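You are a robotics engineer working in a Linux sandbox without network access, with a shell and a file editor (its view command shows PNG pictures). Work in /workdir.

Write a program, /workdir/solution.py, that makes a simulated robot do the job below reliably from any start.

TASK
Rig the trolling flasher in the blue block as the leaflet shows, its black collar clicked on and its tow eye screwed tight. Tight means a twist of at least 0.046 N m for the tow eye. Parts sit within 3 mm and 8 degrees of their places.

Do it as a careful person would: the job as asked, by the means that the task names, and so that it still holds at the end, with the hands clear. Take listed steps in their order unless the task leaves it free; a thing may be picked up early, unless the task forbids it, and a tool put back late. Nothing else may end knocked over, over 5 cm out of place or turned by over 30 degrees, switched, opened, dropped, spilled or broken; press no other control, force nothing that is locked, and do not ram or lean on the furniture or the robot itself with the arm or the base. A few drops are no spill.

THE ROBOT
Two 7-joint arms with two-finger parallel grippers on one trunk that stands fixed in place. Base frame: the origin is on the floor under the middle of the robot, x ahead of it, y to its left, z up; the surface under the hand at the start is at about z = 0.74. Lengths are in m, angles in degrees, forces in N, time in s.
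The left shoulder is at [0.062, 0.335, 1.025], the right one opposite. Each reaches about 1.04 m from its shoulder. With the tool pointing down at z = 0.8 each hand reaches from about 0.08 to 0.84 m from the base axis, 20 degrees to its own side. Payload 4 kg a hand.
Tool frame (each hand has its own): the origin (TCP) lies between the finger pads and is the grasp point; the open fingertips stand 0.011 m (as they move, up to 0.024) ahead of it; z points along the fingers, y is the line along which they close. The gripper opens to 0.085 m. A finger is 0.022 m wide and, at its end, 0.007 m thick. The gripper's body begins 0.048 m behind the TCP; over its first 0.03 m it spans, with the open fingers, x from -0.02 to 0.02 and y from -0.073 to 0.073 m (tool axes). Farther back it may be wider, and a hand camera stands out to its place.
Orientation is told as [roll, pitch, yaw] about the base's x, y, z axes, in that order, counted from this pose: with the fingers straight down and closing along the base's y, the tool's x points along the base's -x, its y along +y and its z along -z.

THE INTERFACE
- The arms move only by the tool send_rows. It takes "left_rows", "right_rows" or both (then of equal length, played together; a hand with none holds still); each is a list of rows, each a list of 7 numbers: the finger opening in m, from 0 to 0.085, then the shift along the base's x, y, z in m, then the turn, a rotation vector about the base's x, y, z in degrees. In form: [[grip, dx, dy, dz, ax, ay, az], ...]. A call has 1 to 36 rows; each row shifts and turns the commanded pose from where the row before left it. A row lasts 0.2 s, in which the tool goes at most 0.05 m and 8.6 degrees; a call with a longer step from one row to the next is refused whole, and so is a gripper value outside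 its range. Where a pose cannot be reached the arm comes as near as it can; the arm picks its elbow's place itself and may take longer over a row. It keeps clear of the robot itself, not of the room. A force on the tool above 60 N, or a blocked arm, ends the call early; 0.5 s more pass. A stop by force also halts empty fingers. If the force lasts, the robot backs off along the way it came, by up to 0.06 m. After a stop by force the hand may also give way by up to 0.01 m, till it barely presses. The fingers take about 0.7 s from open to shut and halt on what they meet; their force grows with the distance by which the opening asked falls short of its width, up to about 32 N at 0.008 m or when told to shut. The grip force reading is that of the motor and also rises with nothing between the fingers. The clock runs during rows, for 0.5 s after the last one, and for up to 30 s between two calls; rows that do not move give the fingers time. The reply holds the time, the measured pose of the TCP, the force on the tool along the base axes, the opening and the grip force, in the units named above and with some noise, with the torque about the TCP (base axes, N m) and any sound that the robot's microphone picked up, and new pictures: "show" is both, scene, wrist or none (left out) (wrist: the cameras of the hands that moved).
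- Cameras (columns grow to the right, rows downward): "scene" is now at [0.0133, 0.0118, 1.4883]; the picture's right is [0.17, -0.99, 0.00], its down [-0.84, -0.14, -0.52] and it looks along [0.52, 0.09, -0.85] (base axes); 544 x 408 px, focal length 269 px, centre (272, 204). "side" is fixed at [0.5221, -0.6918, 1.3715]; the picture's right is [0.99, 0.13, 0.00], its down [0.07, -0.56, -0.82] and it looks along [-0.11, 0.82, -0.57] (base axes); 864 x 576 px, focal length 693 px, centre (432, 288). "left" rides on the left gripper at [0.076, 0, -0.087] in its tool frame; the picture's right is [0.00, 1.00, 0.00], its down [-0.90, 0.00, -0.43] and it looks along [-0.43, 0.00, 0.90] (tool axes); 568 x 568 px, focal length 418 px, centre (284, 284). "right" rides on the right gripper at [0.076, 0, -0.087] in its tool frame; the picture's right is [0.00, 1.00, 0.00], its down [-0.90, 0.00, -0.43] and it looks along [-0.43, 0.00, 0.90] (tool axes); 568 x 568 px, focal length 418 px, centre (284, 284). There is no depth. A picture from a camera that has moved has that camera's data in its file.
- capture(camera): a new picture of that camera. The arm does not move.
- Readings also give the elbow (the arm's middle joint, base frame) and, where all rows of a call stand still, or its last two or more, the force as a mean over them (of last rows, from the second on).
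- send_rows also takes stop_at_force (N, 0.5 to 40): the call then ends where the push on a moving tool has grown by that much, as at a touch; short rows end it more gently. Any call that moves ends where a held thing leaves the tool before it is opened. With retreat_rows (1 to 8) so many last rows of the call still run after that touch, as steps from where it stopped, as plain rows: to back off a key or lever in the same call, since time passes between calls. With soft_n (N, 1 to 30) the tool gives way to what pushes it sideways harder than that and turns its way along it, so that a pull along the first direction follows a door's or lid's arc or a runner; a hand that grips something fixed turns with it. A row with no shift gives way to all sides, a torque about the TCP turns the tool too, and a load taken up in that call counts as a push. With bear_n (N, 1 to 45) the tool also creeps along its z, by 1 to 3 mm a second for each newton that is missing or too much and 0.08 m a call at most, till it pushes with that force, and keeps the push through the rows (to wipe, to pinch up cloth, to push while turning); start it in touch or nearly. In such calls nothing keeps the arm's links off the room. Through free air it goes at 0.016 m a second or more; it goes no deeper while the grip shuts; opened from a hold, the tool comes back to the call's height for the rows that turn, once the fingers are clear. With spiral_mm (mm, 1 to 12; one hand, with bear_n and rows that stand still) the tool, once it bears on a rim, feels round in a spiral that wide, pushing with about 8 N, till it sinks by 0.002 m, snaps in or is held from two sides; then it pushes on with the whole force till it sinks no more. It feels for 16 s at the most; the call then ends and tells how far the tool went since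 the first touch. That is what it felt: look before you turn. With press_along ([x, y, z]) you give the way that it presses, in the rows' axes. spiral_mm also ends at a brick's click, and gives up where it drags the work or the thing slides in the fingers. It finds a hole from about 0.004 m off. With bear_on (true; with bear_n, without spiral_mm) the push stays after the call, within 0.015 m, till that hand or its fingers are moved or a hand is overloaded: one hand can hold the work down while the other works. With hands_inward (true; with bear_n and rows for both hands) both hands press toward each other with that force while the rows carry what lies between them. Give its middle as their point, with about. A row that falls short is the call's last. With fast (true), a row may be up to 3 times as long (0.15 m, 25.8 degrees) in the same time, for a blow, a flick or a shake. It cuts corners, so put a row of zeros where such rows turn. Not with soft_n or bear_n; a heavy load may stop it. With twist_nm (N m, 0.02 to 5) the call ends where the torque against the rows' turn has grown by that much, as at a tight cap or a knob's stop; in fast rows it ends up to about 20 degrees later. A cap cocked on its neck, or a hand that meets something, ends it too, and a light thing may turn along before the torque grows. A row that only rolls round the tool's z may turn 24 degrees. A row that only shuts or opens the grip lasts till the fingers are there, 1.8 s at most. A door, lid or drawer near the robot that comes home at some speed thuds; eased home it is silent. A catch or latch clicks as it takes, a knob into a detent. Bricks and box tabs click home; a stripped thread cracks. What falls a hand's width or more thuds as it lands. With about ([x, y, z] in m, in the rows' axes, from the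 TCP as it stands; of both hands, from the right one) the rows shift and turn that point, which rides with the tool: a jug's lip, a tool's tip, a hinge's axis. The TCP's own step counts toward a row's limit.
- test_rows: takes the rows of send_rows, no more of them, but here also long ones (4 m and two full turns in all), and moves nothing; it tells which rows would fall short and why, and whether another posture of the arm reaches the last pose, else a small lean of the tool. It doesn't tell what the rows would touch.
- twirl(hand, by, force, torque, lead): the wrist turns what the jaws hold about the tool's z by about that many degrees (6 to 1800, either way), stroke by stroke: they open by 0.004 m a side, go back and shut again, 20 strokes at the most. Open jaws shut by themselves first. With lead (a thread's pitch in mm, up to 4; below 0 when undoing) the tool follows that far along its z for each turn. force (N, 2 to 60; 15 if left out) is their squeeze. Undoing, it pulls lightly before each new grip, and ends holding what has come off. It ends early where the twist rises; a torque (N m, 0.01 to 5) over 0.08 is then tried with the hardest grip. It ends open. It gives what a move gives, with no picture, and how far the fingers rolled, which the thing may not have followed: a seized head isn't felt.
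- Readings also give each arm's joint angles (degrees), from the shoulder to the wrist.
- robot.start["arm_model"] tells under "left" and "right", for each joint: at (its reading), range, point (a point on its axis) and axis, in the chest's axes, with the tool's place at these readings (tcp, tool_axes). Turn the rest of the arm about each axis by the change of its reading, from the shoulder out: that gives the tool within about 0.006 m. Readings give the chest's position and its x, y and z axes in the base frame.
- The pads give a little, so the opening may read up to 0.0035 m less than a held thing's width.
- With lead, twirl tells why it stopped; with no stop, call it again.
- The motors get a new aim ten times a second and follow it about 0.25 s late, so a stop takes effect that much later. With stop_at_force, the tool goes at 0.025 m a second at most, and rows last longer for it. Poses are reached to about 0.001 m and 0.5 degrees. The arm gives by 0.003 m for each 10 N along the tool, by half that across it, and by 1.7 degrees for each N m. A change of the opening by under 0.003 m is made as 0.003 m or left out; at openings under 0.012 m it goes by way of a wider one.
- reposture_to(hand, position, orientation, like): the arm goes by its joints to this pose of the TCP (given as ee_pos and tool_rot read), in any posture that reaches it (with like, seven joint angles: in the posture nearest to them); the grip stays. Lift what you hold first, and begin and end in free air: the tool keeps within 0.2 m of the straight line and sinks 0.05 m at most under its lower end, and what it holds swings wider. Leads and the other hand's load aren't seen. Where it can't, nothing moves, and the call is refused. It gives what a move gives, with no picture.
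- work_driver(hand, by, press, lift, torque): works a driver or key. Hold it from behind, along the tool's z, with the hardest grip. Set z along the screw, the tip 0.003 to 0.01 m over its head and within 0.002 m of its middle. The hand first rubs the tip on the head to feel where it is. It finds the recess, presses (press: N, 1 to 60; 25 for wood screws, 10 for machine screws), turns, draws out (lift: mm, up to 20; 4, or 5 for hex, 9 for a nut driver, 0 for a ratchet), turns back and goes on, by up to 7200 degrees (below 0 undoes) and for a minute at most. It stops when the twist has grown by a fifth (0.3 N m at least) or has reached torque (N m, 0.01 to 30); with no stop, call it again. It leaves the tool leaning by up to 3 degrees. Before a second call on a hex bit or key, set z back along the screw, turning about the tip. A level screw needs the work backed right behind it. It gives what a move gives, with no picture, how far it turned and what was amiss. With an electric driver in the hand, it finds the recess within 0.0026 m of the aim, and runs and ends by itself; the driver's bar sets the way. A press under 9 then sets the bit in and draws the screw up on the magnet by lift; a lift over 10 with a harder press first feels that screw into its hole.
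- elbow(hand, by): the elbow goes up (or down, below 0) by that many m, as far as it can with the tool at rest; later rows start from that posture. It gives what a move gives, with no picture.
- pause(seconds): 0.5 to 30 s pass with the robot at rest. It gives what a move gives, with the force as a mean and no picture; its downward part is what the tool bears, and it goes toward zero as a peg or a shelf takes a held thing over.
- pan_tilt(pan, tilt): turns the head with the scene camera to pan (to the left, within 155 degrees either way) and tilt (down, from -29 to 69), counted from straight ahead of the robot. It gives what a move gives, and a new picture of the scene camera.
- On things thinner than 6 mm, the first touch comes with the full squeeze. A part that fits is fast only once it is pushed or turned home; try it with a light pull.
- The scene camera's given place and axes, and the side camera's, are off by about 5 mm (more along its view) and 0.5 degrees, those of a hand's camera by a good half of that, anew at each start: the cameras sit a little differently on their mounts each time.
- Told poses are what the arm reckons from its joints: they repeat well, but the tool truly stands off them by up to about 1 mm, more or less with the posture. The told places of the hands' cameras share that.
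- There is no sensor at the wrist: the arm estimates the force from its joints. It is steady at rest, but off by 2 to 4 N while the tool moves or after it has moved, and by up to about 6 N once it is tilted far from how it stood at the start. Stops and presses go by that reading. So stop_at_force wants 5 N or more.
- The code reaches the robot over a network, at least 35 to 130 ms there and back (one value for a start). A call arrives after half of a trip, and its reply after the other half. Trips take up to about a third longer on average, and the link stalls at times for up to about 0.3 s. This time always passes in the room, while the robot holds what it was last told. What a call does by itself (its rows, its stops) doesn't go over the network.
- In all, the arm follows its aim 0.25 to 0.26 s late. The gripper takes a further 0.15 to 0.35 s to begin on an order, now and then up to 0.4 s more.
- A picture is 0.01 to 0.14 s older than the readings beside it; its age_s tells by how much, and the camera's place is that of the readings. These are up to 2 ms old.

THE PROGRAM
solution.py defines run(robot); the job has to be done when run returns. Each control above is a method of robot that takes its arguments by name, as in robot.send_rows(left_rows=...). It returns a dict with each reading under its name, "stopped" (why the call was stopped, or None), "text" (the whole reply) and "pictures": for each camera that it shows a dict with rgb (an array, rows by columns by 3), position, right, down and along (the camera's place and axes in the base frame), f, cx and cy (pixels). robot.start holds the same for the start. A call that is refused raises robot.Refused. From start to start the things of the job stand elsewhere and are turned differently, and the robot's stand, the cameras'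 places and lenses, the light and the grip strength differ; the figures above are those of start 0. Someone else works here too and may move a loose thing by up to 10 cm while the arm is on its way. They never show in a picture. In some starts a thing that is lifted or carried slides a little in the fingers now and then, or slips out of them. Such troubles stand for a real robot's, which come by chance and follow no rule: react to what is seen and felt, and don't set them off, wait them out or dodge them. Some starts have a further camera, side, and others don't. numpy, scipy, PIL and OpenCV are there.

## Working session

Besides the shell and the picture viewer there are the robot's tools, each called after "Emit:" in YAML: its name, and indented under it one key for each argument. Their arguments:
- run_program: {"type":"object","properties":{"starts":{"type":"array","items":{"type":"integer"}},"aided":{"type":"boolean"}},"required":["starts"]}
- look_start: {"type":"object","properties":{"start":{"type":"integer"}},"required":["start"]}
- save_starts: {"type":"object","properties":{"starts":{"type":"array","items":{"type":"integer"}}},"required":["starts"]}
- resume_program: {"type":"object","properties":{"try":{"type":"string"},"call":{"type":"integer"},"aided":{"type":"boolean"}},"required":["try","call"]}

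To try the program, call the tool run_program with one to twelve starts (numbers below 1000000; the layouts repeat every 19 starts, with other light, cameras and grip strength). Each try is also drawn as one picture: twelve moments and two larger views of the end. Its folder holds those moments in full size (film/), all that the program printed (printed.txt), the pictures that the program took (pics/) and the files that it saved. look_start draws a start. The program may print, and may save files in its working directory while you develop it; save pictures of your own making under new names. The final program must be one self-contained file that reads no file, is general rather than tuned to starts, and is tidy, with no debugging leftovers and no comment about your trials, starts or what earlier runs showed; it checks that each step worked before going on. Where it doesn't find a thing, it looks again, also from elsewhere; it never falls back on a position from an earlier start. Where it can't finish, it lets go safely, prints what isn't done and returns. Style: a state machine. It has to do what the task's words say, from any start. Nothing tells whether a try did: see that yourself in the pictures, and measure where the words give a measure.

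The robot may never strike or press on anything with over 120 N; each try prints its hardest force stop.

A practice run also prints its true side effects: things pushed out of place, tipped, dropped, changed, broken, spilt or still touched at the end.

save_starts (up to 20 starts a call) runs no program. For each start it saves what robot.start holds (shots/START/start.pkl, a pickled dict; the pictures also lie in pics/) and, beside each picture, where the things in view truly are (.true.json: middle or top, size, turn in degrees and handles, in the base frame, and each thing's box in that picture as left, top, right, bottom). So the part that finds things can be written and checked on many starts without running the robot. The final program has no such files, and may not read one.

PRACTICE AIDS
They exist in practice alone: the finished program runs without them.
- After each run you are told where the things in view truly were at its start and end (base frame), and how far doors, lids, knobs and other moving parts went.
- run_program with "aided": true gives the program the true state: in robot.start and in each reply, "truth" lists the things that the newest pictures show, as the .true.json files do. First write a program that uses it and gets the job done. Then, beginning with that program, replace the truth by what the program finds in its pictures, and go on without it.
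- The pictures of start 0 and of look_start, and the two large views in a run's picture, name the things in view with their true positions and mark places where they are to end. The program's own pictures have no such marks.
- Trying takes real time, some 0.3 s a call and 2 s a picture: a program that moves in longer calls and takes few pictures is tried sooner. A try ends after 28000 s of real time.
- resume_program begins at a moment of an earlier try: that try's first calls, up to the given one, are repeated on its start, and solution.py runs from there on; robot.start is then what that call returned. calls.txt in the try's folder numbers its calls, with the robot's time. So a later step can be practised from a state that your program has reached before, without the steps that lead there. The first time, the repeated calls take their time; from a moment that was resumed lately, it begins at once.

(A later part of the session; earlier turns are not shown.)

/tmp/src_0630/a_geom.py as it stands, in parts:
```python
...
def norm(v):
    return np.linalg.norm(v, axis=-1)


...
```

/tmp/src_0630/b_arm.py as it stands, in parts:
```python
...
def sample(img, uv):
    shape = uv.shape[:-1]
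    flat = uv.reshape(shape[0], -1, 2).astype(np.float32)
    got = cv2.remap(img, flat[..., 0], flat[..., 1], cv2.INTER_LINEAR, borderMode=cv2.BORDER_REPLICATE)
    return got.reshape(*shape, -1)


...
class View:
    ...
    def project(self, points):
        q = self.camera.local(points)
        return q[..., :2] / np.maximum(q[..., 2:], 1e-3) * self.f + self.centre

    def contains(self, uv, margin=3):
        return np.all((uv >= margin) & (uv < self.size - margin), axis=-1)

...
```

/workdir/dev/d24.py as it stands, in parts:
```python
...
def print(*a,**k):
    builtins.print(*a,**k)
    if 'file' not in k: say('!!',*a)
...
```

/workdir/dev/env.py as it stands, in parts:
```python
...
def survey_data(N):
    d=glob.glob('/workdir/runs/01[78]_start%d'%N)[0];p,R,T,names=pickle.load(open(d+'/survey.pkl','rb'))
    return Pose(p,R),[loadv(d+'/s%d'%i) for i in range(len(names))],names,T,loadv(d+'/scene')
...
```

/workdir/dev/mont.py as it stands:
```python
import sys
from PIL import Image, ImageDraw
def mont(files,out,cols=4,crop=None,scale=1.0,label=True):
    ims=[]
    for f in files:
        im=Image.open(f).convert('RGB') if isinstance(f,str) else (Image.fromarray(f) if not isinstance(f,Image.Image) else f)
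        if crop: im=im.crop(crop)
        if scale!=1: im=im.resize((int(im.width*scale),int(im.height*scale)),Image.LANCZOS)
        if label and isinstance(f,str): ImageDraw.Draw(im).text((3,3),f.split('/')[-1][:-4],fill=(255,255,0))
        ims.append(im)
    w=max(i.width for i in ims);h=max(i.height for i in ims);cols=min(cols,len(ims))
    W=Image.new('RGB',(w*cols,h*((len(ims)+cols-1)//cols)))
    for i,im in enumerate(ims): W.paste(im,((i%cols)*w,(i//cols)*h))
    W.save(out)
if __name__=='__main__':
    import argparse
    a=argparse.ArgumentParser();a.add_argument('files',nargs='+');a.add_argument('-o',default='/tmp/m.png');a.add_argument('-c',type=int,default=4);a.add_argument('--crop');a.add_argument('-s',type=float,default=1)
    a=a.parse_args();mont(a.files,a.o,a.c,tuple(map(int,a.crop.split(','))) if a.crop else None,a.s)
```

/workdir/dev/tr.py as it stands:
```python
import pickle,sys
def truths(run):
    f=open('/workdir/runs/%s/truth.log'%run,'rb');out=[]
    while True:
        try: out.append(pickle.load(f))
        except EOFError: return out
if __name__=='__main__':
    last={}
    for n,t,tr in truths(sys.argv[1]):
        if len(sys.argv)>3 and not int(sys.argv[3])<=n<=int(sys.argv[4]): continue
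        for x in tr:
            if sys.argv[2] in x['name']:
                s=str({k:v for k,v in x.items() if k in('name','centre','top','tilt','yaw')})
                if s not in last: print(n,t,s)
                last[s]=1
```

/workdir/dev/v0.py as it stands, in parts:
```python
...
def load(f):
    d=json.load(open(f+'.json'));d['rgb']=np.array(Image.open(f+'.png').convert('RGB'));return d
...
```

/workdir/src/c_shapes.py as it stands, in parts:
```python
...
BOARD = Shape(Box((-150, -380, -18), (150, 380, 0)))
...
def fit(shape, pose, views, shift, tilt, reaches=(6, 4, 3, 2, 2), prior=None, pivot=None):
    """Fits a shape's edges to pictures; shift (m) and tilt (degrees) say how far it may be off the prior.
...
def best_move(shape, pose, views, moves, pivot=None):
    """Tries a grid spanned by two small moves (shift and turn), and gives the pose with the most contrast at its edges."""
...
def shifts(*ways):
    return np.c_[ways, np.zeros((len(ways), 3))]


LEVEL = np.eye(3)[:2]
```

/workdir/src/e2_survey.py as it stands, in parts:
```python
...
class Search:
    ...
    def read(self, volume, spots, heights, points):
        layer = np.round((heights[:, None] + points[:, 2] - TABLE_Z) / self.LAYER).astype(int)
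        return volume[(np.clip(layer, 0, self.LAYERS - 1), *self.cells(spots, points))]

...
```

```bash
cd /workdir; sed -n 720,1020p src/g_job.py; cat dev/drive.py dev/dbg.py
```

```text
        arm = self.arm
        for force in (18, 30, 45):
            arm.heard = ""
            try:
                arm.press(force, -self.shaft.pose.axis, rest=8)
            finally:
                self.clicked = "snap" in arm.heard or "click" in arm.heard
            log(arm, "pushed %d" % force)
            if self.clicked:
                return

    def press_collar(self):
        """Presses the collar down with the fingertips, one on each side of the bush's boss, till it clicks."""
        arm, gap = self.arm, 0.017
        corner = np.array([-PAD_HALF, 0, fingertip(gap)])
        arm.slide(UP * 0.018, step=0.008)
        arm.grip = gap
        for back in (1.0, 3.0, -1.0):
            pose = pinching(self.part.pose(UP * COLLAR.height) - back * MM * heading(self.side), hand(self.side, THREAD_TILT), corner)
            arm.move(pose.shifted(UP * 0.02), step=0.01)
            arm.settle(pose.shifted(UP * 0.012), corner, rise=6 * MM)
            arm.slide(-UP * 0.015, step=0.0012, stop_at_force=8)
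            log(arm, "touch", pose)
            self.push_till_click()
            arm.slide(UP * 0.012, step=0.005)
            if self.clicked:
                break
        return self.draw_back

    def draw_back(self):
        """Takes the fingers off the shaft and looks whether the part is in its place."""
        arm, part = self.arm, self.part
        lifted = arm.aim.shifted(UP * 0.015)
        arm.move(lifted, step=0.008)
        arm.grip = max(arm.grip, 0.04)
        view = arm.look(lifted.shifted(self.way_out(lifted) + UP * 0.01), step=0.02)
        seen = presence(part, view, self.bench.board)
        note("rigged", part, None, seen, [view])
        return self.count_in() if seen > PLAIN or self.felt else self.check_shaft

    def check_shaft(self):
        """Looks whether a part that has slipped over the shaft has come down to its place."""
        arm, part = self.arm, self.part
        part.pose = Pose(self.shaft.pose(UP * self.seat_height()), self.block.pose.R)
        pose = Pose(part.pose.p + UP * 0.035 - 0.06 * heading(self.side), hand(self.side, THREAD_TILT))
        arm.set_grip(0.06, rest=3)
        self.travel(arm, pose)
        view = arm.look()
        turns = [Thing(part.kind, part.pose @ Pose(R=spin(angle))) for angle in range(0, 90, 8 if part.shape in (STAR, CARRIER) else 90)]
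        seen, part.pose = max([(presence(each, view, self.bench.board), each.pose) for each in turns], key=lambda each: each[0])
        note("checked", part, None, seen, [view])
        if seen < PLAIN:
            self.bench.forget(part)
            return self.survey
        return self.press_collar if part.shape is COLLAR and not self.clicked else self.count_in()

    # ------------------------------------------------------------ the leaves

    def leaf_seat(self, slot, turned=0.0):
        return self.rigged(CARRIER)[0].pose @ Pose(R=spin(90 * slot + turned)) @ Pose(LEAF_SEAT)

    def place_rotor(self, pose):
        self.rigged(CARRIER)[0].pose = pose
        for leaf in self.rigged(LEAF):
            leaf.pose = self.leaf_seat(leaf.slot)

    def measure_spinner(self, thing, views):
        """The pose of the star or the carrier, which turn freely on the shaft."""
        shape, prior, fits = thing.shape, self.on_axis(thing), []
        for angle in range(-45, 45, 5):
            rough = best_move(shape, prior @ Pose(R=spin(angle)), views, shifts(*LEVEL * 0.005))
            fits.append(fit(shape, rough, views, [0.002, 0.002, 0.0012], [0.5, 0.5, 5], (4, 3, 2, 2)))
        pose, share = max(fits, key=lambda each: each[1])
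        note("rotor", Thing(thing.kind, pose), thing.pose, share, views)
        return pose

    def askew(self, thing):
        return wrap(thing.pose.yaw - self.block.pose.yaw, 90)

    def over_slot(self, slot, turned=0.0):
        """The tool poses in which the held leaf is brought to a slot, the last with the leaf in its seat."""
        seat = self.leaf_seat(slot, turned)
        goal = seat @ self.arm.held.inverse()
        return [goal.shifted(UP * 0.03 + seat.R @ [0.015, 0.02, 0]), goal.shifted(UP * 0.028), goal]

    def slot_leaf(self):
        arm, part = self.arm, self.part
        empty = set(range(4)) - {leaf.slot for leaf in self.rigged(LEAF)}
        for slot in sorted(empty, key=lambda slot: self.strain(arm, self.over_slot(slot)[1])):
            poses = self.over_slot(slot)
            if self.go(arm, poses[0], poses[1:]):
                break
        else:
            raise Trouble("no slot for the leaf is within reach")
        self.place_rotor(self.measure_spinner(self.rigged(CARRIER)[0], [arm.look(), arm.look(poses[1])]))
        if not self.sink_leaf(self.leaf_seat(slot)):
            raise Trouble("the leaf does not go into its slot")
        part.slot = slot
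        self.turn_rotor(empty - {slot})
        self.let_go(self.leaf_seat(slot))
        arm.slide(UP * 0.025, step=0.008)
        view = self.glance(arm, part.pose.R @ [0.012, 0.03, 0], part.pose.R @ [0.012, -0.03, 0])
        found, share = fit(LEAF, part.pose, [view], 0.001, 3)
        note("rigged", Thing(part.kind, found), part.pose, share, [view])
        return self.count_in()

    def sink_leaf(self, seat):
        """Lowers the held leaf into a slot, trying a little to either side where it stands up; tells whether it is in."""
        arm = self.arm
        for aside in (0, 1.5, -1.5, 3, -3):
            arm.settle(seat @ Pose([0, aside * MM, 0.022]) @ arm.held.inverse(), arm.held.p, rise=6 * MM)
            note("over", Thing(self.part.kind, arm.pose @ arm.held), None, 0, [arm.look()])
            foot = self.lower(0.025, -seat.axis, step=0.0012, force=6)
            log(arm, "in %.1f" % ((foot - seat.p)[2] / MM))
            if foot[2] < seat.p[2] + 0.005:
                return True
            arm.slide(UP * (seat.p[2] + 0.024 - foot[2]), step=0.004)
        return False

    def turn_rotor(self, empty):
        """Turns the carrier by the leaf in the fingers: to bring an empty slot near, at last to square it with the block."""
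        arm, carrier, options = self.arm, self.rigged(CARRIER)[0], []
        for angle in np.arange(-90, 91, 15 if empty else 90) - self.askew(carrier):
            strain = min([self.strain(arm, self.over_slot(slot, angle)[1]) for slot in empty], default=0)
            options.append((max(0, strain - 1.5) + abs(angle) / 90, angle))
        start = carrier.pose.inverse() @ arm.aim.shifted(UP * 1.5 * MM)
        for _, angle in sorted(options):
            arc = [carrier.pose @ Pose(R=spin(each)) @ start for each in np.linspace(0, angle, int(abs(angle) / 4) + 2)]
            if self.roomy(arm, arm.chain.follow(arm.joints, arc + spread([arc[-1], arc[-1].shifted(UP * 0.04)]))):
                if abs(angle) > 2:
                    arm.move(*arc, rest=1)
                    log(arm, "turned %.0f" % angle)
                    self.place_rotor(carrier.pose @ Pose(R=spin(angle)))
                return

    # ------------------------------------------------------------ the tow eye

    def start_eye(self):
        """Sets the tow eye on the shaft's tip."""
        arm, top = self.arm, SHAFT.height
        az = azimuth(self.shaft.pose.p - arm.chain.shoulder)
        over = self.on_shaft(top + 0.015, az)
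        looks = [over.shifted(-0.01 * heading(az) + way * heading(az + 90)) for way in (0.04, -0.04)]
        self.travel(arm, looks[0], [looks[1], self.on_shaft(top - 0.012, az)])
        views = [arm.look(), arm.look(looks[1])]
        self.measure_shaft(views)
        self.check_hold(views)
        arm.move(self.on_shaft(top + 0.014, az), step=0.02)
        arm.settle(self.on_shaft(top + 0.004, az), arm.held.p)
        short = self.lower_on_shaft(top - 0.012, step=0.001, force=6)
        note("ontip", Thing(self.part.kind, arm.pose @ arm.held), None, 0, [arm.look()])
        if not 0.0015 < short < 0.0135:
            raise Trouble("the tow eye does not sit on the shaft's tip")
        return self.tighten

    def round_tip(self, az):
        """The tool pose that has the pads round the tow eye's body, if the shaft stands plumb."""
        return Pose(self.shaft.pose.p + UP * (SHAFT.height - 0.007 + fingertip(self.part.kind.width)), hand(az, 0))

    def twirl(self, by):
        """Screws the tow eye on, and tells whether it has come tight. The hand drifts in this, so it is led back after."""
        arm = self.arm
        try:
            arm.read(self.robot.twirl(hand=arm.name, by=by, force=25, torque=TIGHT, lead=PITCH))
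        except self.robot.Refused:
            arm.take_stock()
        arm.aim, arm.grip = arm.pose, arm.opening
        log(arm, "twirl")
        if arm.opening < 0.008:
            raise Trouble("the fingers have lost the tow eye")
        tight, goal = "torque asked for" in (arm.reply["stopped"] or ""), self.round_tip(hand_angles(arm.aim.R)[0])
        arm.move(Pose(arm.aim.p + np.clip(goal.p - arm.aim.p, -2 * MM, 2 * MM), goal.R), step=0.002, rest=1)
        return tight

    def tighten(self):
        """Screws the tow eye on till the twist has reached its mark twice running."""
        arm = self.arm
        arm.load, arm.lost = None, Pose(self.shaft.pose(UP * (SHAFT.height - 0.007)), self.shaft.pose.R)
        if not any(self.twirl(240) and self.twirl(60) for _ in range(20)):
            raise Trouble("the tow eye does not come tight")
        self.part.pose, arm.lost = arm.lost, None
        arm.set_grip(0.04, rest=3)
        arm.slide(UP * 0.04, step=0.01)
        return self.count_in()

    def feel_for_eye(self):
        """Shuts the fingers round the shaft's tip, to learn whether the tow eye sits there."""
        arm = self.arm
        pose = self.round_tip(azimuth(self.shaft.pose.p - arm.chain.shoulder))
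        arm.set_grip(0.04, rest=3)
        self.travel(arm, pose.shifted(UP * 0.035), [pose])
        arm.move(pose, step=0.004, stop_at_force=8)
        arm.set_grip(0.0, rest=3)
        log(arm, "felt")
        if abs(arm.opening - self.part.kind.width) < 0.003:
            return self.tighten
        arm.set_grip(0.04, rest=3)
        self.leave(arm)
        return self.survey

    # ------------------------------------------------------------ the star and the rotor, which turn freely

    def check_rig(self):
        """Looks at the finished rig from the side: do the star and the rotor stand as the leaflet shows them from above?"""
        spinners = self.rigged(STAR) + self.rigged(CARRIER)
        ways = [(0, [Pose(self.shaft.pose.p + 0.11 * (UP - heading(az)), hand(az, THREAD_TILT)) for az in (first, first + 40)])
                for first in range(0, 360, 20)]
        second = self.easiest(ways, OPEN)[1]
        views = [self.arm.look(), self.arm.look(second)]
        for view in views:
            view.covered |= HOOD.draw(view, self.on_axis(self.rigged(HOOD)[0]))
        spinners[0].pose = self.measure_spinner(spinners[0], views)
        self.place_rotor(self.measure_spinner(spinners[1], views))
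        self.part = next((thing for thing in spinners if abs(self.askew(thing)) > 4), None)
        self.square = self.part is None
        self.handlings += 1
        return self.finish if self.square or self.handlings > 10 else self.turn_square

    def easiest(self, ways, opening):
        """Takes a hand to the start of the easiest of some ways, each given with its cost, and gives that way."""
        options = [(cost + max(self.effort(arm, pose) for pose in poses), arm, poses) for cost, poses in ways for arm in self.arms]
        for _, arm, poses in sorted(options, key=lambda option: option[0]):
            if self.reaches(arm, *poses):
                arm.set_grip(opening, rest=3)
                if self.go(arm, poses[0], poses[1:]):
                    self.arm = arm
                    return poses
        raise Trouble("there is no way to the rig")

    def turn_square(self):
        """Takes an arm of the star or of the carrier loosely between the fingers and leads it round the shaft."""
        part, ways, askew = self.part, [], self.askew(self.part)
        first, radius, height, gap = (45, 0.054, 0, 0.014) if part.shape is STAR else (0, 0.031, 0.012, 0.009)
        for az, share, tilt in itertools.product(part.pose.yaw + first + np.arange(0, 360, 90), (1, 0.5, 0.3), (THREAD_TILT, 62)):
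            start = pinching(part.pose.p + UP * height - radius * heading(az), hand(az, tilt), pinch_point(gap, 6 * MM, tilt))
            angle = -share * askew - 2 * np.sign(askew)
            arc = [swung(start, part.pose.p, each) for each in np.linspace(0, angle, int(abs(angle) / 2) + 2)]
            outside = [pose.shifted(0.6 * self.way_out(pose)) for pose in (start, arc[-1])]
            ways.append((4 / share + tilt / 10, [outside[0], *arc, outside[1]]))
        _, start, *arc, _ = self.easiest(ways, gap + 0.012)
        arm = self.arm
        if arm.move(start, step=0.005, stop_at_force=8):
            arm.set_grip(gap, rest=4)
            arm.move(*arc, rest=2)
            log(arm, "swung %.0f" % wrap(arc[-1].yaw - start.yaw))
            arm.set_grip(gap + 0.012, rest=3)
        arm.slide(0.6 * self.way_out(arm.aim), step=0.012)
        return self.check_rig

    # ------------------------------------------------------------ troubles and the end

    def lay_aside(self):
        return self.put_back if self.part.kind.perch else self.set_down

    def recover(self):
        """Gets clear. A part still in the fingers is tried again, at times with a new grip; a lost one is looked for."""
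        arm, part = self.arm, self.part
        if not arm:
            return self.survey
        arm.take_stock()
        over_shaft = arm.lost and self.shaft and self.from_block(arm.lost(part.shape.middle)) < 0.03
        if arm.lost:
            self.miss(part, arm.lost)
        if not arm.load:
            arm.lost = None
            arm.set_grip(max(arm.grip, spread_for(arm.width)), rest=3)
        self.leave(arm)
        if arm.load:
            return self.place() if self.troubles % 3 else self.lay_aside()
        if over_shaft and part.shape is EYE:
            return self.feel_for_eye
        return self.check_shaft if over_shaft and self.side is not None and part.shape is not LEAF else self.survey

    def finish(self):
        """Puts down what is held, takes the hands away and tells what is left undone."""
        for step in (lambda: self.lay_aside()(), self.set_down, self.let_down):
            with contextlib.suppress(Trouble, self.robot.Refused):
                if self.arm and self.arm.load:
                    self.leave(self.arm)
                    step()
        for arm in self.arms:
            with contextlib.suppress(Trouble, self.robot.Refused):
                self.park(arm)
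        left = ORDER[len(self.rig):] + ["clicking the collar on"] * (bool(self.rigged(COLLAR)) and not self.clicked)
        left += ["setting the star and the rotor square"] * (not self.square)
        print("Not done: %s." % ", ".join(left) if left else "The flasher is rigged.")

    def let_down(self):
        """Lowers what is held onto whatever is below, and lets go."""
        self.lower(self.arm.pose.p[2] - TABLE_Z, step=0.004)
        self.let_go(self.arm.pose @ self.arm.held)


def run(robot):
    Rigger(robot).run()

import builtins
def print(*a,**k):
    builtins.print(*a,**k)
    if 'file' not in k: say('!!',*a)
def run(robot):
    robot=Counted(robot)
    if RESUME:
        robot.n=int(RESUME[-7:-3]);job,state=load_state(RESUME,robot);job.get_bearings=state
    else: job=Rigger(robot)
    try: job.run()
    except SystemExit: pass
    except Exception:
        import traceback;print(traceback.format_exc()[-900:])


# ---- development helpers
import pickle, os, io
np.set_printoptions(precision=4,suppress=True,linewidth=160)
def say(*a):
    print(*a,file=open('log.txt','a'))
def keep(view,name):
    cv2.imwrite(name+'.png',view.rgb[...,::-1])
    pickle.dump(dict(f=view.f,cx=view.centre[0]+.5,cy=view.centre[1]+.5,cam=(view.camera.p,view.camera.R),tool=None if view.tool is None else (view.tool.p,view.tool.R),opening=view.opening),open(name+'.pkl','wb'))
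def loadv(name):
    name=name[:-4] if name[-4:] in('.png','.pkl') else name
    d=pickle.load(open(name+'.pkl','rb'));d['rgb']=cv2.imread(name+'.png')[...,::-1].copy()
    return View(d,Pose(*d['cam']),d['tool'] and Pose(*d['tool']),d['opening'])
_n=[0]
def note(tag,thing,prior,share,views):
    _n[0]+=1
    if thing is None:
        say('#%03d'%_n[0],tag,'NOTHING')
        for i,v in enumerate(views): keep(v,'v%03d%s_%s_nothing'%(_n[0],'abcdefghijklmnopqrstuvwxyz'[i],tag))
        return
    k=thing.kind;h=UP*k.hold
    d='' if prior is None else 'd %s rot %s'%(np.round((thing.pose(h)-prior(h))/MM,1),np.round(np.degrees(rotvec(thing.pose.R@prior.R.T)),1))
    say('#%03d'%_n[0],tag,k.name,np.round(thing.pose(h),4),'lean %.1f yaw %.1f'%(lean(thing.pose.axis),thing.pose.yaw),d,'share %.3f'%share,truth_of(tag,thing))
    for i,v in enumerate(views):
        name='v%03d%s_%s_%s'%(_n[0],'abcdefghijklmnopqrstuvwxyz'[i],tag.replace(' ',''),k.name.replace(' ',''))
        keep(v,name);pickle.dump((k.name,thing.pose.p,thing.pose.R,None if prior is None else (prior.p,prior.R)),open(name+'.fit','wb'))
_T={}
_NAMES={'green rig bead':'green bead','red rig bead':'red bead','rotor leaf':'leaf','flasher shaft':'shaft','star collar':'collar'}
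def truth_of(tag,thing):
    try:
        pose=_T['arm'].pose@thing.pose if tag in('held','slid') else thing.pose
        name='shaft' if thing.kind.name=='rod' else thing.kind.name
        m=pose(KINDS[name].shape.middle)
        c=[t for t in _T.get('truth') or [] if _NAMES.get(t['name'],t['name'])==name and 'centre' in t]
        if not c or tag=='survey': return ''
        t=min(c,key=lambda t:norm(m-t['centre']))
        return 'TRUE err %s tilt %s yaw %s'%(np.round((m-t['centre'])/MM,1),t.get('tilt'),t.get('yaw'))
    except Exception as e: return repr(e)
def log(a,tag='',tgt=None):
    r=a.reply;n=a.name;_T['arm']=a
    say('   ',tag,n[0],'t',r['t'],np.round(a.pose.p,4),np.round(hand_angles(a.pose.R)).astype(int),'F',r[n+'_force'],'o',r[n+'_opening'],'' if tgt is None else np.round((a.pose.p-tgt.p)*1000,1),(r.get('stopped') or '')[:40],extra(r))
def extra(r):
    return ' | '.join(l for l in r.get('text','').splitlines() if not l.startswith(('t:','left_','right_','chest','head pan','stopped','hardest')) and 'joints allow' not in l)[:200]
class Counted:
    def __init__(s,robot,n=0): s._r=robot;s.n=n;s.start=robot.start;s.Refused=robot.Refused
    def __getattr__(s,k):
        f=getattr(s._r,k)
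        def g(**kw):
            try: r=f(**kw)
            except s.Refused as e:
                say('    [REFUSED %s]'%k,str(e)[:300],{a:np.round(b,2).tolist() if isinstance(b,list) else b for a,b in kw.items() if 'rows' not in a});raise
            s.n+=1
            if r.get('pictures') and r.get('truth'):
                _T['truth']=r['truth'];pickle.dump((s.n,r.get('t'),r['truth']),open('truth.log','ab'))
            if k in('send_rows','reposture_to','elbow','twirl'):
                pickle.dump((s.n,k,kw,{a:b for a,b in r.items() if a not in('pictures','truth')}),open('moves.log','ab'))
                if r['stopped'] and 'as much as was asked' not in r['stopped']: say('    [STOP %d]'%s.n,r['stopped'][:200],r['left_elbow'],r['right_elbow'])
                if 'heard' in r['text']: say('    [%d t=%s]'%(s.n,r['t']),[l for l in r['text'].splitlines() if 'heard' in l])
            return r
        return g
_SHAPES=lambda:{**{k:v for k,v in globals().items() if isinstance(v,Shape)},**{'stand%d'%i:v for i,v in enumerate(STANDS.values())}}
class _P(pickle.Pickler):
    def persistent_id(s,o):
        if isinstance(o,Counted): return ('robot',)
        if isinstance(o,Kind) and o.name in KINDS: return ('kind',o.name)
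        if isinstance(o,Shape):
            for k,v in _SHAPES().items():
                if v is o: return ('s',k)
        if isinstance(o,type) and globals().get(o.__name__) is o: return ('g',o.__name__)
def checkpoint(job,state):
    if state is None: return
    job._state=state.__name__;job._n=_n[0]
    for a in job.arms: a.reply={k:v for k,v in a.reply.items() if k not in('pictures','truth','arm_model')}
    _P(open('ck_%04d.st'%job.robot.n,'wb')).dump(job)
    say('== ck',job.robot.n,state.__name__,len(job.rig),job.part and job.part.kind.name,'t',max(a.reply['t'] for a in job.arms))
    if len(job.rig)>=UNTIL: raise SystemExit
def load_state(path,robot):
    class U(pickle.Unpickler):
        def persistent_load(s,i): return robot if i[0]=='robot' else KINDS[i[1]] if i[0]=='kind' else _SHAPES()[i[1]] if i[0]=='s' else globals()[i[1]]
    job=U(open(path,'rb')).load();_n[0]=job._n
    return job,getattr(job,job._state)
UNTIL=99
```

```bash
cd /workdir; ls; ls shots | head -50; cat dev/env.py; cat dev/tclose.py dev/tresurvey.py; python3 -c "
import json
d=json.load(open('shots/0/pics/000_scene.true.json'))
print(d if not isinstance(d,list) else [x['name'] for x in d])
" | cut -c1-1500
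```

```text
dev
mk.sh
pics
runs
shots
solution.py
src
start0
0
1
10
11
12
13
14
15
16
17
18
2
3
4
5
6
7
8
9
import sys,glob
sys.path.insert(0,'/workdir/dev')
for _f in sorted(glob.glob('/workdir/src/*.py')): exec(compile(open(_f).read(),_f,'exec'))
exec(open('/workdir/dev/dbg.py').read())
from mont import mont
def section(v,c,half=22,z0=-3,z1=25,s=14,normal=None):
    """picture on the upright plane through c that faces the camera; c=(x,y,zbase)"""
    c=np.array(c,float);d=unit((c-v.camera.p)*[1,1,0]) if normal is None else normal;e=np.cross(d,UP)
    X,Z=np.meshgrid(np.arange(-half*s,half*s+1)/s,np.arange(z1*s,z0*s-1,-1)/s)
    im=cv2.remap(v.rgb,*v.project(c+X[...,None]*MM*e+Z[...,None]*MM*UP).astype(np.float32).transpose(2,0,1),cv2.INTER_CUBIC)
    im=(255*(im/255.)**0.75).astype(np.uint8).copy()
    for x in range(-half//5*5+5,half+1,5):
        for z in range(0,z1+1,5): cv2.circle(im,(int((x+half)*s),int((z1-z)*s)),1,(0,255,255) if x and z else (255,0,255),-1)
    return im
def plan_view(v,c,half=22,s=10):
    c=np.array(c,float);X,Y=np.meshgrid(np.arange(-half*s,half*s+1)/s,np.arange(half*s,-half*s-1,-1)/s)
    im=cv2.remap(v.rgb,*v.project(c+np.dstack([X,Y,0*X])*MM).astype(np.float32).transpose(2,0,1),cv2.INTER_CUBIC)
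    im=(255*(im/255.)**0.75).astype(np.uint8).copy()
    for x in range(-half//5*5+5,half+1,5):
        for z in range(-half//5*5+5,half+1,5): cv2.circle(im,(int((x+half)*s),int((half-z)*s)),1,(0,255,255) if x and z else (255,0,255),-1)
    return im
def overlay(v,shape,pose,half=None,s=3,more=()):
    c=v.project(pose(shape.middle));half=half or int(shape.radius*v.f/v.camera.local(pose(shape.middle))[2]*1.25)+6
    s=s if s>20 else s*2*half;k=s/(2*half)
    M=np.array([[k,0,(half-c[0])*k],[0,k,(half-c[1])*k]]);im=cv2.warpAffine(v.rgb,M,(int(s),int(s)),flags=cv2.INTER_CUBIC)
    for sh,po in ((shape,pose),*more):
        for u in seen_edges(sh,po,v)[1]: cv2.circle(im,tuple(np.round((M@np.r_[u,1])*16).astype(int)),20,(0,255,255),-1,cv2.LINE_AA,4)
    return im
def survey_data(N):
    d=glob.glob('/workdir/runs/01[78]_start%d'%N)[0];p,R,T,names=pickle.load(open(d+'/survey.pkl','rb'))
    return Pose(p,R),[loadv(d+'/s%d'%i) for i in range(len(names))],names,T,loadv(d+'/scene')
NAMES={'green rig bead':'green bead','red rig bead':'red bead','rotor leaf':'leaf','flasher shaft':'shaft','star collar':'collar'}
def true_things(T):
    out=[];seen=[]
    for t in T:
        k=KINDS[NAMES.get(t['name'],t['name'])];R=spin(t['yaw'])
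        if any(n==k.name and norm(np.array(c)-t['centre'])<.005 for n,c in seen): continue
        seen.append((k.name,t['centre']))
        if k.name=='shaft': R=np.array([[0,0,1],[-1,0,0],[0,-1,0.]]).T
        th=Thing(k,Pose(np.array(t['centre'])-R@k.shape.middle,R));th.tilt=t['tilt'];out.append(th)
    S=[t for t in out if t.kind.name=='shaft'][0].middle.copy();S[2]=BOARD_Z
    th=Thing(KINDS['block'],Pose(S+[0.076,-0.014,0],spin(90)));th.tilt=0
    return out+[th],S
"""replays the close looks of a run through find_again"""
exec(open('/workdir/dev/env.py').read())
import re,time
from tr import truths
class R: pass
run,starts,pat=sys.argv[1],sys.argv[2].split(','),sys.argv[3] if len(sys.argv)>3 else ''
say=lambda *a:None;keep=lambda *a:None
def note(tag,thing,prior,share,views): last[0]=share
last=[0];tot=bad=0;T0=time.time();ims=[]
for s in starts:
    d='/workdir/runs/%s_start%s'%(run,s);ck=None;TR=truths(d.split('/')[-1]);L=open(d+'/log.txt').read().splitlines();memo={}
    for i,l in enumerate(L):
        if l.startswith('== ck'): ck=int(l.split()[2])
        m=re.match(r'#(\d+) located (.*?) (\[|NOTHING)',l)
        if not m or not re.search(pat,m[2]): continue
        fs=sorted(glob.glob(d+'/v%s?_located*.png'%m[1]))
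        job,_=load_state(d+'/ck_%04d.st'%ck,R());part=job.part;views=[loadv(f) for f in fs]
        nxt=([int(x.split()[2]) for x in L[i:] if x.startswith('== ck')]+[9999])[0]
        _T['truth']=[t for n,_,t in TR if n<=nxt][-1]
        f=job.find_again(part,views);tot+=1;f=f and Thing(part.kind,f)
        tt=truth_of('x',f) if f else 'NONE'
        mm=re.search(r'err \[(.*?)\] tilt (\d+)',tt);flag=f is None
        if mm:
            e=np.array(mm[1].split(),float);tl=float(mm[2]);le=lean(f.pose.axis)
            if f.kind.reversible or f.shape is LEAF: tl,le=min(tl,180-tl),min(le,180-le)
            flag=norm(e[:2])>2.5 or abs(e[2])>3 or abs(tl-le)>8
        if flag or pat:
            bad+=flag;print(s,m[1],m[2],f and 'lean %.0f az %.0f yaw %.0f'%(lean(f.pose.axis),azimuth(f.pose.axis),f.pose.yaw),'q %.2f'%last[0],tt,'| was',re.search(r'lean \S+ yaw \S+',l)[0] if 'lean' in l else '','BAD'*int(flag),flush=True)
            if f: ims+=[overlay(v,f.shape.showing(f.pose.R),f.pose,s=140) for v in views]
print(tot,bad,'%.1f s each'%((time.time()-T0)/tot))
if ims: mont(ims[:64],'/tmp/m.png',8)
"""replays the re-surveys of a run: RUN starts"""
exec(open('/workdir/dev/env.py').read())
import time,re
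class R: Refused=Exception
def truths(d):
    f=open(d+'/truth.log','rb');out=[]
    while True:
        try: out.append(pickle.load(f))
        except EOFError: return out
for s in sys.argv[2:]:
    d='/workdir/runs/%s_start%s'%(sys.argv[1],s);L=open(d+'/log.txt').read().splitlines();TR=truths(d);done=0;TRL={}
    for i,l in enumerate(L):
        m=re.match(r'== ck (\d+) survey (\d+)',l)
        if not m or int(m[1])<20: continue
        n=next((re.match(r'#(\d+) survey',x)[1] for x in L[i+1:] if re.match(r'#(\d+) survey',x)),None)
        nx=next((int(x.split()[2]) for x in L[i+1:] if x.startswith('== ck')),None)
        V=[loadv(f) for f in sorted(glob.glob(d+'/v%s?_survey*.png'%n))]
        if not V or nx is None: continue
        done+=1
        if done>int(os.environ.get('N',3)): break
        job,_=load_state(d+'/ck_%04d.st'%int(m[1]),R());t0=time.time();job.misleading=[]
        T=[t for k,_,tt in TR if int(m[1])<k<=nx for t in tt if 'centre' in t]
        if not hasattr(job,'trails'):
            job.trails=TRL
            if job.part and job.part not in job.bench.loose and job.part.kind not in TRL: job.miss(job.part,job.arm.pose)
        def note(tag,th,prior,q,views):
            if th is None: print('   none');return
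            k=th.kind.name;tr=[t for t in T if NAMES.get(t['name'],t['name'])==k];e=''
            if tr: t=min(tr,key=lambda t:norm(t['centre']-th.middle));e='%s tilt %d yaw %d'%(np.round((th.middle-t['centre'])/MM,1),t['tilt'],t['yaw'])
            if tag=='survey':
                print('   %-13s q %.2f'%(k,q),np.round(th.middle,3),'lean %.0f az %.0f ny %.0f'%(lean(th.pose.axis),azimuth(th.pose.axis),lean(th.pose.R[:,1])),e,'%.0fs'%(time.time()-t0),flush=True)
            elif q>.3 and (not tr or norm(th.middle-t['centre'])>.003): print('   kept',k,'%.2f'%q,e)
        print('==',s,'ck',m[1],'#'+n,len(V));job.find_things(V)
{'time_s': 0.0, 'things': [{'name': 'keel weight', 'centre': [0.462, 0.298, 0.766], 'size': [0.018, 0.017, 0.016], 'yaw': -41.0, 'tilt': 0, 'foot_top_z': [0.758, 0.774], 'box': [202, 190, 208, 197]}, {'name': 'green rig bead', 'centre': [0.575, 0.446, 0.746], 'size': [0.013, 0.013, 0.01], 'yaw': -15.0, 'tilt': 90, 'foot_top_z': [0.737, 0.755]}, {'name': 'star bush', 'centre': [0.433, 0.359, 0.767], 'size': [0.026, 0.026, 0.018], 'yaw': -77.0, 'tilt': 0, 'foot_top_z': [0.758, 0.776], 'box': [180, 195, 189, 203]}, {'name': 'disc star', 'centre': [0.54, 0.35, 0.779], 'size': [0.089, 0.089, 0.001], 'yaw': -90.0, 'tilt': 0, 'foot_top_z': [0.778, 0.779], 'box': [179, 158, 212, 182]}, {'name': 'red rig bead', 'centre': [0.397, 0.446, 0.746], 'size': [0.013, 0.013, 0.01], 'yaw': -178.0, 'tilt': 90, 'foot_top_z': [0.737, 0.755]}, {'name': 'leaf carrier', 'centre': [0.536, 0.213, 0.775], 'size': [0.071, 0.071, 0.034], 'yaw': -64.0, 'tilt': 0, 'foot_top_z': [0.758, 0.792], 'box': [225, 168, 247, 188]}, {'name': 'core tube', 'centre': [0.575, -0.065, 0.783], 'size': [0.011, 0.011, 0.051], 'yaw': -90.0, 'tilt': 0, 'foot_top_z': [0.758, 0.809], 'box': [320, 171,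 326, 183]}, {'name': 'rotor leaf', 'centre': [0.561, -0.125, 0.804], 'size': [0.031, 0.001, 0.08], 'yaw': 0.0, 'tilt': 1, 'foot_top_z': [0.764, 0.844], 'box': [340, 171, 346, 187]}, {'name': 'rotor leaf', 'centre': [0.561, -0.17, 0.804], 'size': [0.031, 0.001, 0.08], 'yaw': 0.0, 'tilt': 1, 'foot_top_z': [0.764, 0.844], 'box': [355,
```

```bash
cd /workdir; cat dev/tsurvey.py | head -30; cat > /tmp/tab.py <<'E'
exec(open('/workdir/dev/env.py').read())
ims=[]
for N in range(19):
    try: board,views,names,T,scene=survey_data(N)
    except Exception as e: print(N,e);continue
    b=best_move(BOARD,board,views,shifts(*LEVEL*0.03));b=fit(BOARD,b,views,[0.01,0.01,0.0001],[0.01,0.01,2])[0]
    X,Y=np.mgrid[0.35:-0.35:-0.003,0.75:-0.75:-0.003]
    P=b(np.dstack([X,Y,0*X-0.018]));acc=np.zeros((*X.shape,3));w=np.zeros(X.shape)
    for v in views:
        uv=v.project(P);ok=v.contains(uv)&(sample(v.covered,uv)[...,0]==0);ww=ok/norm(P-v.camera.p)**12
        acc+=sample(v.rgb,uv)*ww[...,None];w+=ww
    im=(acc/(w[...,None]+1e-9)).astype(np.uint8).copy()
    for x in(-.2,): cv2.line(im,(0,int((.35-x)/.003)),(20,int((.35-x)/.003)),(255,0,0),1);cv2.line(im,(240,int((.35-x)/.003)),(260,int((.35-x)/.003)),(255,0,0),1)
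    cv2.putText(im,str(N),(5,15),0,.5,(255,255,0));ims.append(im);print(N,b.p,b.yaw)
mont(ims,'/tmp/m.png',4)
E
timeout 500 python3 /tmp/tab.py
```

```text
exec(open('/workdir/dev/env.py').read())
import time
class R:
    def __init__(s,N): s.start=pickle.load(open('/workdir/shots/%d/start.pkl'%N,'rb'))
for N in map(int,sys.argv[1:]):
    t0=time.time();B,V,names,T,sc=survey_data(N);TT,S=true_things(T)
    job=Rigger(R(N));job.bench=Bench(B);out=[]
    def note(tag,th,prior,q,views):
        k=th.kind.name;tr=[t for t in TT if t.kind.name==k];e='';out.append(q)
        if tr: t=min(tr,key=lambda t:norm(t.middle-th.middle));e='%s tilt %d'%(np.round((th.middle-t.middle)/MM,1),t.tilt)
        bad=q<.45 or (tr and (norm(th.middle-t.middle)>.0035 or abs(min(lean(th.pose.axis),180-lean(th.pose.axis))-min(t.tilt,180-t.tilt))>8 or k=='shaft' and th.pose.axis[1]>0))
        if bad: print('%-13s q %.2f'%(k,q),np.round(th.middle,3),'lean %.0f yaw %.0f'%(lean(th.pose.axis),th.pose.yaw),e)
    ok=job.find_things(V);b=job.bench
    job.robot=Counted.__new__(Counted);_P(open('/workdir/dev/bench%d.st'%N,'wb')).dump(b)
    fp=''
    if os.environ.get('FP'):
        s=Search(b,V,b.board([0.06,0,0]),np.array([.3,.56]),2*MM);s.explain(*b.bodies());s.explain_room()
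        fp=' '.join('%.2f'%s.find(k)[1] for k in list(KINDS.values())[2:])
    print('==',N,ok,round(time.time()-t0),' '.join('%.2f'%q for q in out),'|',fp,flush=True)
0 [0.4848 0.0599 0.758 ] -0.05030621436614403
1 [0.4836 0.0107 0.758 ] -0.17999705141738742
2 [ 0.4839 -0.0406  0.758 ] -0.055077003732255866
3 [ 0.4842 -0.09    0.7579] -0.005305244570678488
4 [ 0.3838 -0.0898  0.758 ] 0.013491015945657455
5 [0.4342 0.0601 0.758 ] -0.09213842682279365
6 [ 0.4325 -0.0396  0.758 ] -0.017304765751254086
7 [0.3841 0.0106 0.7579] -0.052605402341596906
8 [ 0.3847 -0.0901  0.758 ] -0.14221712621862073
9 [ 0.5352 -0.0406  0.758 ] 0.23002192705291075
10 [0.4845 0.0603 0.758 ] 0.06717365448421912
11 [ 0.4836 -0.0899  0.758 ] -0.171239218439234
12 [0.4343 0.0602 0.758 ] -0.10462743129039527
13 [ 0.3844 -0.0405  0.758 ] -0.010481969861630568
14 [ 0.3837 -0.0902  0.7579] -0.05252524266685586
15 [ 0.5345 -0.0899  0.758 ] -0.04075174368860988
16 [ 0.3848 -0.0402  0.758 ] -0.1516816586199755
17 [0.4346 0.0097 0.758 ] 0.01891100532805204
18 [0.4348 0.06   0.758 ] -0.06210275331799907
```

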